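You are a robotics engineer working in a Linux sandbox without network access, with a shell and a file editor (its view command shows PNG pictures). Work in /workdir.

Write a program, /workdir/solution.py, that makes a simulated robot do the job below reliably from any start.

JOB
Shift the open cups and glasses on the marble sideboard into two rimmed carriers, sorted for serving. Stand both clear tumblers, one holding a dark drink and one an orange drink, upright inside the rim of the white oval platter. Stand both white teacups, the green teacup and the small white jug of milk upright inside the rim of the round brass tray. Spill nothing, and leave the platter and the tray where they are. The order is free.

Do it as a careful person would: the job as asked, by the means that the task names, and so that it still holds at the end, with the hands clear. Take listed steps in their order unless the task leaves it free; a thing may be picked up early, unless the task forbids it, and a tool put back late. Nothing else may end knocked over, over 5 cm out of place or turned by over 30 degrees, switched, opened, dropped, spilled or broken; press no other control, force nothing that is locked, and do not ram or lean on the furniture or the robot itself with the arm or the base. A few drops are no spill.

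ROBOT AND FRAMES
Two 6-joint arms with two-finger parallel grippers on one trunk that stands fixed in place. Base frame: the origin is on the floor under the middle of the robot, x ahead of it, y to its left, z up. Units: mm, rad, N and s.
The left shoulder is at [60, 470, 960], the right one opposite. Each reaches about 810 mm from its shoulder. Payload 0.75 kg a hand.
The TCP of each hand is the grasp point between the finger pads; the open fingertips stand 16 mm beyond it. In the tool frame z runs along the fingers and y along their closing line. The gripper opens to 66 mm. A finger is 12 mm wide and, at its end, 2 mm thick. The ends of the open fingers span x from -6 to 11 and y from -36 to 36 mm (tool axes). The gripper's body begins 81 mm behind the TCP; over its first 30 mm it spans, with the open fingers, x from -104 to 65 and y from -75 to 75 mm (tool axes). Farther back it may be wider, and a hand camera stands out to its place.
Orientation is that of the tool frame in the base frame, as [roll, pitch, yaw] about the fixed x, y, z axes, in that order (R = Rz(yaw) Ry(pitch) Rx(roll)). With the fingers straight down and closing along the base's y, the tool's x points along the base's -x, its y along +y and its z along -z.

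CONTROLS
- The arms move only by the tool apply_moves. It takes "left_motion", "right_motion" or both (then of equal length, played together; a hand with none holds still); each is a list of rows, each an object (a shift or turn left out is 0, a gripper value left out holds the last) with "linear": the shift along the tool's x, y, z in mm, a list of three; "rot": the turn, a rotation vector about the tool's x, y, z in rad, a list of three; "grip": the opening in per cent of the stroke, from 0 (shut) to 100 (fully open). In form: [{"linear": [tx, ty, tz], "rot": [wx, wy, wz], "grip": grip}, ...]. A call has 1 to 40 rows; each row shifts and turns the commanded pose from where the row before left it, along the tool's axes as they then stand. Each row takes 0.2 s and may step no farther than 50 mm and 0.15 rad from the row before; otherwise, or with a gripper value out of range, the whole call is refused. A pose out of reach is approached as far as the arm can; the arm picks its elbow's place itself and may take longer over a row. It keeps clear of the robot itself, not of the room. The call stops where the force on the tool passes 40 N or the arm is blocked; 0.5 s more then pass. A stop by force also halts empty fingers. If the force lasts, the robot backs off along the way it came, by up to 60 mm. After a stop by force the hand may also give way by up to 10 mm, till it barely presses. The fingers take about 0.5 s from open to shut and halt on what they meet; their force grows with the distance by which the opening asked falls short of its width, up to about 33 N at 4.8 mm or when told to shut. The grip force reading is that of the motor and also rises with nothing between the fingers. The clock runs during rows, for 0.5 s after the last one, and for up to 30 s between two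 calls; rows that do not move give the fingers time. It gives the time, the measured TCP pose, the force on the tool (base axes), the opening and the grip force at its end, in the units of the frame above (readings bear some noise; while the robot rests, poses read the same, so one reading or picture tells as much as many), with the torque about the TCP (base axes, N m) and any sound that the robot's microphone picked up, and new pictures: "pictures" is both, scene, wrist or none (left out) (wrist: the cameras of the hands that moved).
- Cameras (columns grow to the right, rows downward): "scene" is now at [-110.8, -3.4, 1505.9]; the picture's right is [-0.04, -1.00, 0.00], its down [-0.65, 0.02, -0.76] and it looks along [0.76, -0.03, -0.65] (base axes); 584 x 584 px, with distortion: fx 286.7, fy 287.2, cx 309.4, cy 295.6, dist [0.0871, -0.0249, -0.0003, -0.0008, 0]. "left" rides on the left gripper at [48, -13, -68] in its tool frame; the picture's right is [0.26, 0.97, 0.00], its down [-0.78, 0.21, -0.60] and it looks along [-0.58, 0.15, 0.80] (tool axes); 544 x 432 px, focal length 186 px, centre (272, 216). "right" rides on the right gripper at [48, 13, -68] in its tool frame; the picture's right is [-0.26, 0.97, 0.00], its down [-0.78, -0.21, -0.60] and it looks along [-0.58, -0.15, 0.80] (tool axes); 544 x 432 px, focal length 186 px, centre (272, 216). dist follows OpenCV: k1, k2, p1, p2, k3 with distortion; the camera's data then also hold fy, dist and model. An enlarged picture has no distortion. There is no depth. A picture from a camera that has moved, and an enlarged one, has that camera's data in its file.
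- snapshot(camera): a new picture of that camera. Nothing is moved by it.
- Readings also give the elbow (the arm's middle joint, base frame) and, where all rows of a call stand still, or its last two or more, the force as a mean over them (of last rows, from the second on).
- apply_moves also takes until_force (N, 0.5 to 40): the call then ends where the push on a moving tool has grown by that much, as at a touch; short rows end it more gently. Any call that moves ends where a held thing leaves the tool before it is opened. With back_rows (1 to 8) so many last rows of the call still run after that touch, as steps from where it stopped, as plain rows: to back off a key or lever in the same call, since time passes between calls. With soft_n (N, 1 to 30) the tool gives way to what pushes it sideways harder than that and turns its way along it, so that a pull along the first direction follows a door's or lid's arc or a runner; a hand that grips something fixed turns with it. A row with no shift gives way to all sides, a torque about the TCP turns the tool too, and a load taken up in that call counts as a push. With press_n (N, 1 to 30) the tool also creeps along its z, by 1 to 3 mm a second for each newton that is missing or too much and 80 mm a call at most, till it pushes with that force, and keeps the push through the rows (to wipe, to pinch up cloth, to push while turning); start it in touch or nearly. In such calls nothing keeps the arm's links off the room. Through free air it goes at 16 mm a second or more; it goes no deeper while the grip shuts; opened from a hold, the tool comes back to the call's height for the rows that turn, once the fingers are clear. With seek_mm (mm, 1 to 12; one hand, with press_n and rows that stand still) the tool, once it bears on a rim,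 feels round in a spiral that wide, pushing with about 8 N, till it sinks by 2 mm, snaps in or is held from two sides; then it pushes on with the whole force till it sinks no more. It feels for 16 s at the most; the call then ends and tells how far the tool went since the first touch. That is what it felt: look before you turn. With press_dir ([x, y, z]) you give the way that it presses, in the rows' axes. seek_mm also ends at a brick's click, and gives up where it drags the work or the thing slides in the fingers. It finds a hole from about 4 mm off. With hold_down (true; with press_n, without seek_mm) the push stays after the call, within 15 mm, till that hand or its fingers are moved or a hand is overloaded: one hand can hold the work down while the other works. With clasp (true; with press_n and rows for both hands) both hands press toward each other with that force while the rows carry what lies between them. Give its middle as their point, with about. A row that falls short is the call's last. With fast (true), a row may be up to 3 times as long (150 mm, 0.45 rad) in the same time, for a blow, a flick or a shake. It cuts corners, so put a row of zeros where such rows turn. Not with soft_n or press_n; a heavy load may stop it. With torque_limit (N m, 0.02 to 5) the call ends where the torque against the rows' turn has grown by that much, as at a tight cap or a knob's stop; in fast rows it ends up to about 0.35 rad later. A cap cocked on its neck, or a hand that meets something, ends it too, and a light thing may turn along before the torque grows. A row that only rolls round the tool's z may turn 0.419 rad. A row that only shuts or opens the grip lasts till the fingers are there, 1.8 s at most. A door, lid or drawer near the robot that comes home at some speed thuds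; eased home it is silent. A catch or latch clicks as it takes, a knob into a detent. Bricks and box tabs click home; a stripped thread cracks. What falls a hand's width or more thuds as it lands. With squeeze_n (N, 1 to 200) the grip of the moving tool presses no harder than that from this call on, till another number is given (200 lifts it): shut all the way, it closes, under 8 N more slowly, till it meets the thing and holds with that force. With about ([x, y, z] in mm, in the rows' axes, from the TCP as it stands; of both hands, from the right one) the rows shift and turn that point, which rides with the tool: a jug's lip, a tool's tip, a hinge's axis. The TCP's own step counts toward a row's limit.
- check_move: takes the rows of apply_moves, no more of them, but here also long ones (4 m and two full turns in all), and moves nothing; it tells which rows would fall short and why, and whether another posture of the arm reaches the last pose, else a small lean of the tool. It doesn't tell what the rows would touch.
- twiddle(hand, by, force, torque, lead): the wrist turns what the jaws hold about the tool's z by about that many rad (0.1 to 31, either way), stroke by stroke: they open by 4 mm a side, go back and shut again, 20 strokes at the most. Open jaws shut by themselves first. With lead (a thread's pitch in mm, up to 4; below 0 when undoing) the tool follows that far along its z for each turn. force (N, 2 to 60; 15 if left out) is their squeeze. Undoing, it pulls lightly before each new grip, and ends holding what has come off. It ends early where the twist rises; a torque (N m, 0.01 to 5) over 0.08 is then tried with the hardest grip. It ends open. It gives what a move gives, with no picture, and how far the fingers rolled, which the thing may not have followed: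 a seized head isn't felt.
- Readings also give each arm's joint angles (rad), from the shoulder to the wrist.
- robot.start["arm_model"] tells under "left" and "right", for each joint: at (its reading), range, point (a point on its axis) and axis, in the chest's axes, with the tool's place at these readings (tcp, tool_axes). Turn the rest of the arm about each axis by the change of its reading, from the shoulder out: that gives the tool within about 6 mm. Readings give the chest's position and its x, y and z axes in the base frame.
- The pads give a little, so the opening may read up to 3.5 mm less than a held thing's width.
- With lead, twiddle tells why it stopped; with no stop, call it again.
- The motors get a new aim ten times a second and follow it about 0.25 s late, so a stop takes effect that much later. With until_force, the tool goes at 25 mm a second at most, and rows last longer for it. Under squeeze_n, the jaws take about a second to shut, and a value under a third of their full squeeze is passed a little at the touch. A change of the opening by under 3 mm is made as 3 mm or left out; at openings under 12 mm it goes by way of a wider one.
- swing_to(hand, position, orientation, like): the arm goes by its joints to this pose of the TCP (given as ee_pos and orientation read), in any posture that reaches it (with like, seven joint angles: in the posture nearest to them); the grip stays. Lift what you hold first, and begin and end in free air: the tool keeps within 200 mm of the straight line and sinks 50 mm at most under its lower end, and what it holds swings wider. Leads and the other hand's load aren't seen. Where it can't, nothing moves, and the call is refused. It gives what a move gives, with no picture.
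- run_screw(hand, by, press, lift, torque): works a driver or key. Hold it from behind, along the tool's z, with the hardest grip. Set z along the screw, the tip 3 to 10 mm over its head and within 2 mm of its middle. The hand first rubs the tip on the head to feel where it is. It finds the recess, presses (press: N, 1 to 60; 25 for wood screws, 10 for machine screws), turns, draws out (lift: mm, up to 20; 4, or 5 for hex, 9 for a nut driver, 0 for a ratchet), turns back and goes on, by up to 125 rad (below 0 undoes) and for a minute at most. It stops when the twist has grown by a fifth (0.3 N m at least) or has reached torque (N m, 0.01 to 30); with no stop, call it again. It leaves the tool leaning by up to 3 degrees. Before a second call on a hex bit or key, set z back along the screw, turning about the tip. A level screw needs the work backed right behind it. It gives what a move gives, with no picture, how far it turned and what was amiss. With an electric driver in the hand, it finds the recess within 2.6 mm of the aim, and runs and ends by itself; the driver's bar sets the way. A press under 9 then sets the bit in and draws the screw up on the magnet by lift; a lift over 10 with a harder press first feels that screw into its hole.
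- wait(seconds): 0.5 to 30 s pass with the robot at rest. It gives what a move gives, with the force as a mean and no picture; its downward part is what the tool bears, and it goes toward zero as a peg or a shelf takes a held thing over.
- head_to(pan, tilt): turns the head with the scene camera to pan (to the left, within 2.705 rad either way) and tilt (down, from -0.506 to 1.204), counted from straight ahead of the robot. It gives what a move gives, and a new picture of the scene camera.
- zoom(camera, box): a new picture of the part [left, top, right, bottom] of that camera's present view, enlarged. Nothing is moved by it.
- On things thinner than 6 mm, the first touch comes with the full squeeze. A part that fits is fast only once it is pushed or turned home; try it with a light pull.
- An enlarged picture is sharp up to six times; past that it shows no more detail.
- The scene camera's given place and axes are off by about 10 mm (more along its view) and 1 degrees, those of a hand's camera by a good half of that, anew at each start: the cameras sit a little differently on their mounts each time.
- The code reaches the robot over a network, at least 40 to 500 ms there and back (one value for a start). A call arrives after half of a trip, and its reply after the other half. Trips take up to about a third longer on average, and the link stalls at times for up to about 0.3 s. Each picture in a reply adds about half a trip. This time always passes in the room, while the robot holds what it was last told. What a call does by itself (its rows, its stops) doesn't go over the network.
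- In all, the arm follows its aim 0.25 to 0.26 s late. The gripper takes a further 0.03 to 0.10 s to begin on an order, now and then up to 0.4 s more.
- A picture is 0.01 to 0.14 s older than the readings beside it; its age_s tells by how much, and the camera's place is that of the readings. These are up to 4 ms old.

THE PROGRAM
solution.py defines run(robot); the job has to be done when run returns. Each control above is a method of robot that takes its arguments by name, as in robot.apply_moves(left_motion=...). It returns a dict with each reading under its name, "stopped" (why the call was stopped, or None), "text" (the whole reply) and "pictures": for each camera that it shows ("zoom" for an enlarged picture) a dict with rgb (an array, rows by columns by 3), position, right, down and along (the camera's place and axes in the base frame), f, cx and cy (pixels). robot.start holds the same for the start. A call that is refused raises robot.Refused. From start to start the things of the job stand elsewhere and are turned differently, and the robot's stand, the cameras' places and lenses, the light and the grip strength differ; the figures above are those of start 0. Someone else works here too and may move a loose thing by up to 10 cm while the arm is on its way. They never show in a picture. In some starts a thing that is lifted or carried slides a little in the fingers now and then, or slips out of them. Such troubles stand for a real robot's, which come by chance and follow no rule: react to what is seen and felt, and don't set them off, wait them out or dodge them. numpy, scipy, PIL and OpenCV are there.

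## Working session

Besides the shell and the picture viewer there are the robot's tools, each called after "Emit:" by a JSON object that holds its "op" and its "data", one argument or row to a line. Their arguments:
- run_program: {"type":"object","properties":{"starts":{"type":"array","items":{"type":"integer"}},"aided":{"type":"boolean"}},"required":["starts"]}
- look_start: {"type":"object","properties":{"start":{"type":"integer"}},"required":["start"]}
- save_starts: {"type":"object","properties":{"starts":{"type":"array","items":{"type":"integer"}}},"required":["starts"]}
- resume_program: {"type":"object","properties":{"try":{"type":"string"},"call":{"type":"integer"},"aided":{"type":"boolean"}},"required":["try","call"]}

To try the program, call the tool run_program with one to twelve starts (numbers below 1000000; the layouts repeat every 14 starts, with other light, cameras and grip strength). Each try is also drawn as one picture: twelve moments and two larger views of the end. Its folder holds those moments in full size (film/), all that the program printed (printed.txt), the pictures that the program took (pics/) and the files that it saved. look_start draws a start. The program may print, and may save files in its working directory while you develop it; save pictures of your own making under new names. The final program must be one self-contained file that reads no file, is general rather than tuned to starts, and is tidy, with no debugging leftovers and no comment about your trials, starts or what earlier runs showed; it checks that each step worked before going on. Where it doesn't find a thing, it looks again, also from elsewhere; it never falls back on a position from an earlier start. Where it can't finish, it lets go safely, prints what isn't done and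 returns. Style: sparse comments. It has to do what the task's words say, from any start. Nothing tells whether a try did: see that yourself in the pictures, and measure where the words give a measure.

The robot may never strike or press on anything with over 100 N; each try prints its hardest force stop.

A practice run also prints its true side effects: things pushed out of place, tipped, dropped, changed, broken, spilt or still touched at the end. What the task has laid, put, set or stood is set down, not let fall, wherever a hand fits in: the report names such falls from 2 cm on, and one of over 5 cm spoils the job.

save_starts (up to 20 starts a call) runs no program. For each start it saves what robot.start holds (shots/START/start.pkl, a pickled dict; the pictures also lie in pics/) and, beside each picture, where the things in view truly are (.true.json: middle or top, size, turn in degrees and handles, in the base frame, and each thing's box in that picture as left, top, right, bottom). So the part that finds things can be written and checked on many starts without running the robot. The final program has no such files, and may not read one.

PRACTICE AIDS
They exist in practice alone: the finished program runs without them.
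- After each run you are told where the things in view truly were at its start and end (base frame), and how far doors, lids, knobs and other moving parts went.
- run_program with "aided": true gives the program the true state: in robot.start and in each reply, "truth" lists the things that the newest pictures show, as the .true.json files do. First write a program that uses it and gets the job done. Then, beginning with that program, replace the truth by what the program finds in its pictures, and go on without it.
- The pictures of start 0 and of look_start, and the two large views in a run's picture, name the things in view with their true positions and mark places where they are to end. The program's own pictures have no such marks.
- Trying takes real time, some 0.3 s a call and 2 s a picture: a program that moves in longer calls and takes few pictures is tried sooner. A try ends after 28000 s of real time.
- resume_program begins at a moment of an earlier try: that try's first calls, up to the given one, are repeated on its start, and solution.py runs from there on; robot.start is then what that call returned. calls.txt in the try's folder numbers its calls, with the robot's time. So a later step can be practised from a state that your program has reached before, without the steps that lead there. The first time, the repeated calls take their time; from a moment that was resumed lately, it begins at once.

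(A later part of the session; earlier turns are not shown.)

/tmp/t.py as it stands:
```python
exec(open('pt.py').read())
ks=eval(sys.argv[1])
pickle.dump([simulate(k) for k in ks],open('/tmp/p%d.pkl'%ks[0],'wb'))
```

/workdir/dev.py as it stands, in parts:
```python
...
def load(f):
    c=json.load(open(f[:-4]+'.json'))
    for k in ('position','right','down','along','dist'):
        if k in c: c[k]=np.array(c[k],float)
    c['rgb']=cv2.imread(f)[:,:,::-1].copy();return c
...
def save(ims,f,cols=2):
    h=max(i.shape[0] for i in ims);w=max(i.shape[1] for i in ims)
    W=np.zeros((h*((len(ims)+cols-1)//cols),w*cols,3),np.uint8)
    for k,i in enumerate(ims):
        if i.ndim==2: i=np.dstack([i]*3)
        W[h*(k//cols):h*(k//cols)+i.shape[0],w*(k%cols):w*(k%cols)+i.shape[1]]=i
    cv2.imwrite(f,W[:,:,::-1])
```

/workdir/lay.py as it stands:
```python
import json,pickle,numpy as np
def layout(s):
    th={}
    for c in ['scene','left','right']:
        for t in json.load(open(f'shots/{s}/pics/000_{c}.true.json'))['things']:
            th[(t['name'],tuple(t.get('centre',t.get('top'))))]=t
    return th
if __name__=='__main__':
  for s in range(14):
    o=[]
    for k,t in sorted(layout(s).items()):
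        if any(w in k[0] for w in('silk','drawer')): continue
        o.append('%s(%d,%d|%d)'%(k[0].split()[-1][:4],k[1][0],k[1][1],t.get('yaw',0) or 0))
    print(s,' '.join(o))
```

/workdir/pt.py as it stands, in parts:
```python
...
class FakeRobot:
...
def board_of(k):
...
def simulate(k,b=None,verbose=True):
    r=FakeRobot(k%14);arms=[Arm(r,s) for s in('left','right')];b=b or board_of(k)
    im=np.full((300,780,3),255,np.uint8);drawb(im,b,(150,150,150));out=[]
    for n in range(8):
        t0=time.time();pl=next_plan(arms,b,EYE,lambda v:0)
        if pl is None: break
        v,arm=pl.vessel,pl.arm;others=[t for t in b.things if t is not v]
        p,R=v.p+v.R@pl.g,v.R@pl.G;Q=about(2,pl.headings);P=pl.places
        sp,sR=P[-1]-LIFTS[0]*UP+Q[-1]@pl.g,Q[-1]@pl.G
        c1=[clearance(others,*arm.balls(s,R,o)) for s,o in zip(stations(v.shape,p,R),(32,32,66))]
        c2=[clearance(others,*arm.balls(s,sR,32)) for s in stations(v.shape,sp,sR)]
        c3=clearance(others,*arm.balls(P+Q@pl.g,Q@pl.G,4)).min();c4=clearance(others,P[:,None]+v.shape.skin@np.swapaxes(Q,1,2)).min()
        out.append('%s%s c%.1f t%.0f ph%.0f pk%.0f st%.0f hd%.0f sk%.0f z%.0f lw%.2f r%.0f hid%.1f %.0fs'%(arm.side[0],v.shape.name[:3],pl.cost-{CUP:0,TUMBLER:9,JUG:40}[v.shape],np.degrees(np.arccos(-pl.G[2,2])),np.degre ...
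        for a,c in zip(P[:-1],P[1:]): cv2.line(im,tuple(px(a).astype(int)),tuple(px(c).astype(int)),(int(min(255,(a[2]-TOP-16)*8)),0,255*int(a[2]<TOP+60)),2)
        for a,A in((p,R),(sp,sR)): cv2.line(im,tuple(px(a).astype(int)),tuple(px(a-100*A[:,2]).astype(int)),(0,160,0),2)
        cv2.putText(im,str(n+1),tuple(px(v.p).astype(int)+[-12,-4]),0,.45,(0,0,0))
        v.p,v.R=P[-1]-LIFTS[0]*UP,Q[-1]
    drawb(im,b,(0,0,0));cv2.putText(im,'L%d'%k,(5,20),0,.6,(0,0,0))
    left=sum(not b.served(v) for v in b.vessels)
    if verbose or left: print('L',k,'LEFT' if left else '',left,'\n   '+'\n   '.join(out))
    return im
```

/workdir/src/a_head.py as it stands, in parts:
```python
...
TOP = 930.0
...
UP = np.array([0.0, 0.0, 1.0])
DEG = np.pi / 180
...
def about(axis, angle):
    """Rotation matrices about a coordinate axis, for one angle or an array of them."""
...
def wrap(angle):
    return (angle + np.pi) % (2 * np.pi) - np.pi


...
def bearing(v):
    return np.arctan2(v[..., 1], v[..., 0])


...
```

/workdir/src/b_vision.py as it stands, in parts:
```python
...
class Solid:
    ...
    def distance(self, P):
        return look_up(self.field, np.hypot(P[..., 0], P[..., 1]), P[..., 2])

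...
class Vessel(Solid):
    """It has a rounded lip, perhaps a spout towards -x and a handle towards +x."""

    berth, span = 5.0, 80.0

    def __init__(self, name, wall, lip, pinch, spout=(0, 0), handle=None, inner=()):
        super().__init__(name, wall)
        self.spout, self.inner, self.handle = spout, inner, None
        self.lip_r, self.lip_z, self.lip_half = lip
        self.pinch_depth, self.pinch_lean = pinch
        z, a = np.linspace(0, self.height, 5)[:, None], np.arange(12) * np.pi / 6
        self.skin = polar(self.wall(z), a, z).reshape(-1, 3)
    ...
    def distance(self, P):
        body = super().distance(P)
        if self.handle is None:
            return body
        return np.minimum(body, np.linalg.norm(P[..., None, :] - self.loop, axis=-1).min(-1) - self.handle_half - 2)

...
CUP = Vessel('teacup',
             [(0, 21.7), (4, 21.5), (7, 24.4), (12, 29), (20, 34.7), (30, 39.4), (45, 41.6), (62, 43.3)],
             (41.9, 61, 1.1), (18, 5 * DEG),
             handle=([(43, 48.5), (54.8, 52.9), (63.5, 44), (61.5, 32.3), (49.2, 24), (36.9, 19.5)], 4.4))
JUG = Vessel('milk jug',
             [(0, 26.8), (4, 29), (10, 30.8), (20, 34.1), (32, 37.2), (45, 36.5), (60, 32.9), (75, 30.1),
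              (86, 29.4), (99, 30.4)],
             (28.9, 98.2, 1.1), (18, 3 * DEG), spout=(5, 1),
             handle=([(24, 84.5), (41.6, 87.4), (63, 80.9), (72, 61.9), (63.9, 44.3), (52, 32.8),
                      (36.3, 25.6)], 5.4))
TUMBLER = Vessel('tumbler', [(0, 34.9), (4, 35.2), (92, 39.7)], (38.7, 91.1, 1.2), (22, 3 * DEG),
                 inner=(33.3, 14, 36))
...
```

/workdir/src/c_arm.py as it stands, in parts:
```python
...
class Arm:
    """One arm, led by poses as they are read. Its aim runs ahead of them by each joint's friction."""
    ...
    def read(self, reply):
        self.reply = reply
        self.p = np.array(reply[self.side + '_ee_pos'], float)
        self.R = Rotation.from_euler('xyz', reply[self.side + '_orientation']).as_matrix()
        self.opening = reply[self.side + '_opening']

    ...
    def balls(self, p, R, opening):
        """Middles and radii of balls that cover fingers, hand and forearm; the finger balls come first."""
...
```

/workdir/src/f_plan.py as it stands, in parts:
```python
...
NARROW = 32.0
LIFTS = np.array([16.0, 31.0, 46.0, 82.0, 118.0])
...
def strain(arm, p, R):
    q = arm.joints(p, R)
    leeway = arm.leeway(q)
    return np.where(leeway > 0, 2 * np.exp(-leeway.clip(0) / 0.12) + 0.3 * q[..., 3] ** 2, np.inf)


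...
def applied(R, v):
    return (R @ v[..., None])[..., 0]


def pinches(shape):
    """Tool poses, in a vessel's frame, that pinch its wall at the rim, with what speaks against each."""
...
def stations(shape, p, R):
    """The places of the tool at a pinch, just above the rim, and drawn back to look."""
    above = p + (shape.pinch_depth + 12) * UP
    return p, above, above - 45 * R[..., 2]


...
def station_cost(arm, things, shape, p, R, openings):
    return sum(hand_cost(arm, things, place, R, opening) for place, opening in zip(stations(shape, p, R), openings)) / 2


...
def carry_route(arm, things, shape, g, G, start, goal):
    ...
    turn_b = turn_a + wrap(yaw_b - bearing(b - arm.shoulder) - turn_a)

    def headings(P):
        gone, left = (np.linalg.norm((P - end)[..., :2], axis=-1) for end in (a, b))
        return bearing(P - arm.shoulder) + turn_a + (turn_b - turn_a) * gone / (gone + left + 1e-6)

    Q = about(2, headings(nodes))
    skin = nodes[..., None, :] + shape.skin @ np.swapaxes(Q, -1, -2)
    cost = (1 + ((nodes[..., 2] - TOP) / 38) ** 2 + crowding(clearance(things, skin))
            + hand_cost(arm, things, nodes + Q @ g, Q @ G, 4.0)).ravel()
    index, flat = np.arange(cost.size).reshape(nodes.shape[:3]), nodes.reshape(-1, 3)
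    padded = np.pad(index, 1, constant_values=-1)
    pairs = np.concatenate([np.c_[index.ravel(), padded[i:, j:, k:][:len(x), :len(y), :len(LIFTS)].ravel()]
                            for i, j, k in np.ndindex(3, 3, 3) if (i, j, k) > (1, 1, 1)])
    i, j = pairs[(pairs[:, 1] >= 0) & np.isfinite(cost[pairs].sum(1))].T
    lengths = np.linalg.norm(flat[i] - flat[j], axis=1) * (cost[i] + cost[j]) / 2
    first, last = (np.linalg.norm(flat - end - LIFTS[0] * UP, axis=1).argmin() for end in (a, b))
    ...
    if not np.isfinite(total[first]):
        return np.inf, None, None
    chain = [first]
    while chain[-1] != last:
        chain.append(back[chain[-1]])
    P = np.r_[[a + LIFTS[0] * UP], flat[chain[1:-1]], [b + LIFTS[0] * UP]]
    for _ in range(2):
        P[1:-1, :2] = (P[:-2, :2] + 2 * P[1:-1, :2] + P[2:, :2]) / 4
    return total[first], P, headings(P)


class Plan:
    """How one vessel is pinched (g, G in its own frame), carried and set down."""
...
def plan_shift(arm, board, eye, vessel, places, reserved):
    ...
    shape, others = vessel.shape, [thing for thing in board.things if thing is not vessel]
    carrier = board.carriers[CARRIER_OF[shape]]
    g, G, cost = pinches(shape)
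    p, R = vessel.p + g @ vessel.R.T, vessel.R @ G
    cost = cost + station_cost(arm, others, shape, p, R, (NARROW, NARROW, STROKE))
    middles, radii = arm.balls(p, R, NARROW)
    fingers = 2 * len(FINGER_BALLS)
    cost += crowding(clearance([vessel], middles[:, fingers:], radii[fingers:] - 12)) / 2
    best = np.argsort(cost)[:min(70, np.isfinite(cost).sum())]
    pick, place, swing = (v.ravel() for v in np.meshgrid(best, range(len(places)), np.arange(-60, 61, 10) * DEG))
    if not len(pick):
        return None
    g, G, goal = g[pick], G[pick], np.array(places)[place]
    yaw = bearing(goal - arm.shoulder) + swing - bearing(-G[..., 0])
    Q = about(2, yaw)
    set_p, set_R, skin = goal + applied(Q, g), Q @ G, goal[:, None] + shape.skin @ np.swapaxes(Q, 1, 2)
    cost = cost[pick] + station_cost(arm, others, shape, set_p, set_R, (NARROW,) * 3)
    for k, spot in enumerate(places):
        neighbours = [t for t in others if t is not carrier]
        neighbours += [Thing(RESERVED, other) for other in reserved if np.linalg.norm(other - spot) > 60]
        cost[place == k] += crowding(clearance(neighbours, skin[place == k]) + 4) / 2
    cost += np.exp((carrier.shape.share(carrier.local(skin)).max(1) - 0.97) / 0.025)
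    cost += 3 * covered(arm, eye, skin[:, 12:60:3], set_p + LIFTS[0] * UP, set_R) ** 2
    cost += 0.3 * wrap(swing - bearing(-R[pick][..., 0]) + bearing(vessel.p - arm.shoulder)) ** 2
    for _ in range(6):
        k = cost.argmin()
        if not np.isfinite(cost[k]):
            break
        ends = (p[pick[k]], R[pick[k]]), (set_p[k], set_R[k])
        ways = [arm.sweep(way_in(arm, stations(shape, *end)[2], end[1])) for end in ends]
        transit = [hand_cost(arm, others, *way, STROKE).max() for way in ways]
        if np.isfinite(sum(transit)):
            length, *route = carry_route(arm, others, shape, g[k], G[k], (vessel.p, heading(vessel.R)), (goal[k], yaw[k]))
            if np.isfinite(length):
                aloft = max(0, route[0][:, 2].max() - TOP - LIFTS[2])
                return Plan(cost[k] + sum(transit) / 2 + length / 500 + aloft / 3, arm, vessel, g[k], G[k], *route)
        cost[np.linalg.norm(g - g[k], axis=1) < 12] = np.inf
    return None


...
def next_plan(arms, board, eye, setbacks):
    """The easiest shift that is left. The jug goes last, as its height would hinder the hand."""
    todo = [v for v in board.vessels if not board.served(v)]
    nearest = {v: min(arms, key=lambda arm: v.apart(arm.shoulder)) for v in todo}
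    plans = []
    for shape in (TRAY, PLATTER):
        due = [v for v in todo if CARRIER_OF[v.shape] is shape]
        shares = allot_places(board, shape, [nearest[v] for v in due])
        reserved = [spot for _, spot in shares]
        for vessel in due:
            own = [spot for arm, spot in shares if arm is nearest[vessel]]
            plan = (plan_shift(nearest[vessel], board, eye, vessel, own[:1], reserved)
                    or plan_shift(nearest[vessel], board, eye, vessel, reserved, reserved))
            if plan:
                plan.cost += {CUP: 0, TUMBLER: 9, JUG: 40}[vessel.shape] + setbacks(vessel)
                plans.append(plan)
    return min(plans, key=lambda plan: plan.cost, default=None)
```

```bash
cd /workdir && python3 - <<'EOF'
s=open('/workdir/src/f_plan.py').read()
old=s[s.index("    best = np.argsort(cost)[:min(70"):s.index("    for k, spot in enumerate(places):")]
new='''    pick, place, swing = np.mgrid[:len(g), :len(places), -60:61:10].reshape(3, -1)
    g, G, goal = g[pick], G[pick], np.array(places)[place]
    yaw = bearing(goal - arm.shoulder) + swing * DEG - bearing(-G[..., 0])
    Q = about(2, yaw)
    twist = wrap(swing * DEG - bearing(-R[pick][..., 0]) + bearing(vessel.p - arm.shoulder))
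    cost = cost[pick] + 0.3 * twist ** 2
    best = np.argsort(cost + strain(arm, goal + applied(Q, g) + LIFTS[2] * UP, Q @ G))[:900]
    pick, place, g, G, goal, yaw, Q, cost = (v[best] for v in (pick, place, g, G, goal, yaw, Q, cost))
    set_p, set_R, skin = goal + applied(Q, g), Q @ G, goal[:, None] + shape.skin @ np.swapaxes(Q, 1, 2)
    cost += station_cost(arm, others, shape, set_p, set_R, (NARROW,) * 3)
'''
s=s.replace(old,new)
s=s.replace("    cost += 0.3 * wrap(swing - bearing(-R[pick][..., 0]) + bearing(vessel.p - arm.shoulder)) ** 2\n","")
s=s.replace('''    return total[first], P, headings(P)''','''    return total[first] / 500 + 1.5 * cost[chain].max(), P, headings(P)''')
s=s.replace('''                aloft = max(0, route[0][:, 2].max() - TOP - LIFTS[2])
                return Plan(cost[k] + sum(transit) / 2 + length / 500 + aloft / 3, arm''','''                return Plan(cost[k] + sum(transit) / 2 + length, arm''')
s=s.replace("cost = (1 + ((nodes[..., 2] - TOP) / 38) ** 2 +","cost = (1 + ((nodes[..., 2] - TOP) / 40) ** 3 +")
open('/workdir/src/f_plan.py','w').write(s)
s=open('/workdir/src/b_vision.py').read()
s=s.replace("berth, span = 5.0, 80.0","berth, span = 8.0, 80.0")
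open('/workdir/src/b_vision.py','w').write(s)
EOF
cat > /tmp/t2.py <<'EOF'
exec(open('pt.py').read())
b=board_of(0);r=FakeRobot(0);arm=Arm(r,'left')
v=[v for v in b.vessels if abs(v.p[0]-530)<3 and v.p[1]>0][0];others=[b.urns[0]]
g,G,cost=pinches(CUP);p,R=v.p+g@v.R.T,v.R@G
rows=[]
for k in range(len(g)):
    cl=[];
    for s,o in zip(stations(CUP,p[k],R[k]),(32,32,66)):
        m,rad=arm.balls(s,R[k],o);d=others[0].distance(m)-rad;cl.append((d.min(),d.argmin()))
    rows.append((min(c[0] for c in cl),k,cl))
for c,k,cl in sorted(rows,reverse=True)[:25]:
    print('%.0f phi %.0f tilt %.0f toolyaw %.0f cost %.1f strain %.1f'%(c,np.degrees(bearing(g[k])),np.degrees(np.arccos(-G[k][2,2])),np.degrees(bearing(-R[k][:,0])),cost[k],strain(arm,p[k],R[k])),[(round(a),int(b)) for a,b in cl])
EOF
export OMP_NUM_THREADS=1 OPENBLAS_NUM_THREADS=1; python3 - < /tmp/t2.py; (python3 - "(2,4,5)" < /tmp/t.py > /tmp/o1 2>&1 &  python3 - "(8,7,0)" < /tmp/t.py > /tmp/o2 2>&1; wait); cat /tmp/o1 /tmp/o2
```

```text
34 phi 171 tilt 54 toolyaw -17 cost 2.5 strain inf [(54, 29), (34, 29), (48, 29)]
34 phi 161 tilt 54 toolyaw -27 cost 2.5 strain inf [(54, 29), (34, 29), (45, 29)]
34 phi 89 tilt 54 toolyaw 97 cost 2.5 strain 0.4 [(54, 29), (34, 29), (45, 29)]
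34 phi 79 tilt 54 toolyaw 87 cost 2.5 strain 0.3 [(54, 29), (34, 29), (48, 29)]
33 phi -179 tilt 54 toolyaw -7 cost 2.5 strain 0.9 [(53, 29), (33, 29), (49, 29)]
33 phi 69 tilt 54 toolyaw 77 cost 2.6 strain 0.3 [(53, 29), (33, 29), (49, 29)]
33 phi 151 tilt 54 toolyaw -37 cost 2.5 strain inf [(52, 29), (33, 29), (40, 29)]
33 phi 99 tilt 54 toolyaw 107 cost 2.5 strain 0.9 [(52, 29), (33, 29), (41, 29)]
31 phi -169 tilt 54 toolyaw 3 cost 2.5 strain 0.5 [(51, 29), (31, 29), (49, 29)]
31 phi 59 tilt 54 toolyaw 67 cost 3.0 strain 0.3 [(51, 29), (31, 29), (48, 29)]
30 phi 141 tilt 54 toolyaw -47 cost 2.5 strain inf [(50, 18), (30, 29), (35, 29)]
30 phi 109 tilt 54 toolyaw 117 cost 2.5 strain inf [(50, 29), (30, 29), (35, 29)]
28 phi -159 tilt 54 toolyaw 13 cost 2.5 strain 0.4 [(48, 29), (28, 29), (46, 29)]
28 phi 49 tilt 54 toolyaw 57 cost 4.3 strain 0.3 [(48, 29), (28, 29), (46, 29)]
27 phi 119 tilt 54 toolyaw 127 cost 2.5 strain inf [(41, 14), (27, 29), (27, 29)]
26 phi 131 tilt 54 toolyaw -57 cost 2.5 strain 0.8 [(40, 18), (26, 29), (26, 29)]
24 phi -149 tilt 54 toolyaw 23 cost 2.5 strain 0.3 [(45, 29), (24, 29), (42, 29)]
23 phi 159 tilt 47 toolyaw -25 cost 1.1 strain inf [(43, 29), (23, 29), (31, 29)]
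23 phi 149 tilt 47 toolyaw -35 cost 1.1 strain inf [(43, 29), (23, 29), (28, 29)]
23 phi 101 tilt 47 toolyaw 105 cost 1.2 strain 0.5 [(43, 29), (23, 29), (28, 29)]
23 phi 91 tilt 47 toolyaw 95 cost 1.2 strain 0.3 [(43, 29), (23, 29), (31, 29)]
23 phi 169 tilt 47 toolyaw -15 cost 1.1 strain 1.1 [(43, 29), (23, 29), (32, 29)]
23 phi 139 tilt 47 toolyaw -45 cost 1.1 strain 1.5 [(43, 29), (23, 29), (23, 29)]
23 phi 111 tilt 47 toolyaw 115 cost 1.1 strain 1.8 [(43, 29), (23, 29), (24, 29)]
23 phi 81 tilt 47 toolyaw 85 cost 1.2 strain 0.2 [(43, 29), (23, 29), (32, 29)]
L 2  0 
   ltea c6.5 t33 ph-98 pk78 st41 hd34 sk13 z46 lw0.39 r624 hid0.1 14s
   ltea c11.0 t47 ph91 pk9 st29 hd18 sk13 z46 lw0.48 r510 hid0.4 10s
   rtum c6.7 t33 ph-90 pk56 st58 hd40 sk16 z46 lw0.35 r627 hid0.1 8s
   rtea c11.7 t47 ph109 pk62 st24 hd29 sk10 z46 lw0.12 r705 hid0.2 7s
   rtum c6.4 t33 ph-110 pk55 st38 hd36 sk15 z46 lw0.47 r546 hid0.1 3s
   lmil c6.5 t33 ph102 pk74 st46 hd27 sk14 z46 lw0.47 r445 hid0.1 2s
L 4  0 
   ltea c6.3 t33 ph-168 pk78 st41 hd32 sk16 z46 lw0.34 r617 hid0.1 13s
   ltea c11.0 t47 ph91 pk9 st29 hd18 sk13 z46 lw0.48 r511 hid0.4 10s
   rtum c6.8 t33 ph-90 pk28 st58 hd28 sk16 z46 lw0.35 r627 hid0.1 8s
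   rtum c6.3 t33 ph140 pk44 st58 hd56 sk15 z46 lw0.45 r539 hid0.3 6s
   rtea c26.0 t47 ph-129 pk78 st30 hd44 sk3 z82 lw0.18 r698 hid0.6 3s
   lmil c6.9 t33 ph-78 pk29 st30 hd32 sk13 z46 lw0.51 r464 hid0.0 1s
L 5  0 
   ltea c7.3 t33 ph108 pk78 st41 hd55 sk16 z46 lw0.22 r650 hid0.6 11s
   ltea c11.1 t47 ph81 pk9 st23 hd17 sk15 z46 lw0.47 r515 hid0.4 9s
   rtum c6.6 t33 ph-90 pk51 st58 hd33 sk15 z46 lw0.43 r583 hid0.1 10s
   rtea c8.4 t33 ph-82 pk78 st25 hd36 sk11 z46 lw0.34 r639 hid0.2 7s
   rtum c6.2 t33 ph-90 pk62 st41 hd42 sk15 z46 lw0.43 r487 hid0.1 6s
   lmil c6.8 t33 ph82 pk78 st40 hd56 sk13 z46 lw0.61 r512 hid0.2 3s
L 8  0 
   ltea c6.4 t33 ph138 pk73 st41 hd56 sk14 z46 lw0.43 r603 hid0.3 14s
   ltea c11.0 t47 ph91 pk9 st29 hd18 sk13 z46 lw0.48 r510 hid0.4 10s
   rtum c6.9 t33 ph-90 pk74 st58 hd36 sk15 z46 lw0.35 r627 hid0.1 11s
   rtea c10.8 t47 ph159 pk47 st30 hd38 sk15 z46 lw0.18 r699 hid0.3 6s
   rtum c6.3 t33 ph-80 pk63 st38 hd36 sk16 z46 lw0.43 r546 hid0.1 4s
   lmil c6.4 t33 ph102 pk46 st46 hd33 sk13 z46 lw0.47 r444 hid0.1 2s
L 7  0 
   ltea c6.5 t26 ph139 pk75 st41 hd58 sk13 z46 lw0.38 r530 hid0.3 14s
   ltea c10.7 t47 ph91 pk9 st27 hd18 sk16 z46 lw0.42 r428 hid0.4 10s
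   rtum c6.5 t33 ph-70 pk57 st43 hd60 sk15 z46 lw0.45 r554 hid0.1 6s
   rtea c9.4 t40 ph-118 pk78 st33 hd47 sk16 z46 lw0.29 r652 hid0.4 4s
   rtum c7.7 t33 ph150 pk17 st56 hd24 sk15 z46 lw0.53 r468 hid0.4 2s
   lmil c6.6 t33 ph-108 pk33 st69 hd39 sk14 z46 lw0.43 r358 hid0.2 1s
L 0  0 
   ltea c7.3 t33 ph108 pk78 st41 hd55 sk16 z46 lw0.22 r650 hid0.6 16s
   ltea c11.1 t47 ph81 pk9 st23 hd17 sk15 z46 lw0.47 r515 hid0.4 10s
   rtea c12.0 t33 ph128 pk39 st27 hd14 sk16 z46 lw0.31 r646 hid0.1 10s
   rtum c6.4 t33 ph-90 pk78 st58 hd58 sk16 z46 lw0.42 r583 hid0.1 7s
   rtum c6.5 t33 ph-120 pk38 st41 hd42 sk10 z46 lw0.47 r487 hid0.1 3s
   lmil c7.4 t33 ph-72 pk69 st55 hd37 sk16 z46 lw0.53 r506 hid0.2 2s
```

```bash
cd /workdir && python3 - <<'EOF'
s=open('/workdir/src/f_plan.py').read()
s=s.replace("plan.cost += {CUP: 0, TUMBLER: 9, JUG: 40}[vessel.shape] + setbacks(vessel)","""plan.cost += {CUP: 0, TUMBLER: 24 / len(due), JUG: 60}[vessel.shape]
                plan.cost += vessel.p[0] / 100 + setbacks(vessel)""")
s=s.replace('''"""The easiest shift that is left. The jug goes last, as its height would hinder the hand."""''','''"""The easiest shift that is left. Tall vessels wait, as they would stand in the way of the cups."""''')
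s=s.replace("shape.pinch_depth + 12","shape.pinch_depth + 10")
open('/workdir/src/f_plan.py','w').write(s)
s=open('/workdir/pt.py').read()
s=s.replace("pl.cost-{CUP:0,TUMBLER:9,JUG:40}[v.shape]","pl.cost")
open('/workdir/pt.py','w').write(s)
EOF
export OMP_NUM_THREADS=1 OPENBLAS_NUM_THREADS=1; (python3 - "range(0,7)" < /tmp/t.py > /tmp/o1 2>&1 &  python3 - "range(7,14)" < /tmp/t.py > /tmp/o2 2>&1; wait); cat /tmp/o1 /tmp/o2 | grep -E "^L|rtea" | paste - - ; python3 -c "
import pickle;from dev import save
save(pickle.load(open('/tmp/p0.pkl','rb'))+pickle.load(open('/tmp/p7.pkl','rb')),'/tmp/m.png',2)"
```

```text
L 0  0 	   rtea c16.2 t33 ph128 pk39 st27 hd14 sk16 z46 lw0.31 r646 hid0.1 7s
L 1  0 	   rtea c12.7 t33 ph-142 pk78 st35 hd33 sk15 z46 lw0.39 r637 hid0.1 6s
L 2  0 	   rtea c17.2 t47 ph109 pk62 st24 hd29 sk10 z46 lw0.12 r705 hid0.2 8s
L 3  0 	   rtea c13.3 t40 ph98 pk78 st34 hd32 sk16 z46 lw0.33 r668 hid0.1 6s
L 4  0 	   rtea c15.0 t47 ph-119 pk78 st30 hd44 sk14 z46 lw0.18 r698 hid0.6 5s
L 5  0 	   rtea c13.8 t33 ph-82 pk78 st25 hd36 sk11 z46 lw0.34 r639 hid0.2 6s
L 6  0 	   rtea c17.9 t33 ph-162 pk78 st27 hd14 sk9 z46 lw0.31 r646 hid0.1 8s
L 7  0 	   rtea c21.3 t40 ph-118 pk78 st33 hd4 sk11 z46 lw0.29 r652 hid0.4 7s
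L 8  0 	   rtea c15.3 t47 ph159 pk47 st30 hd38 sk15 z46 lw0.18 r699 hid0.3 7s
L 9  0 	   rtea c13.5 t33 ph-72 pk76 st29 hd48 sk13 z46 lw0.40 r624 hid0.2 9s
L 10  0 	   rtea c15.5 t40 ph-138 pk78 st34 hd13 sk14 z46 lw0.30 r655 hid0.4 13s
L 11  0 	   rtea c14.0 t40 ph138 pk56 st34 hd37 sk15 z46 lw0.28 r668 hid0.2 6s
L 12  0 	   rtea c12.6 t33 ph98 pk78 st35 hd22 sk15 z46 lw0.58 r595 hid0.1 6s
L 13  0 	   rtea c11.6 t33 ph-142 pk78 st35 hd19 sk16 z46 lw0.33 r637 hid0.1 8s
```

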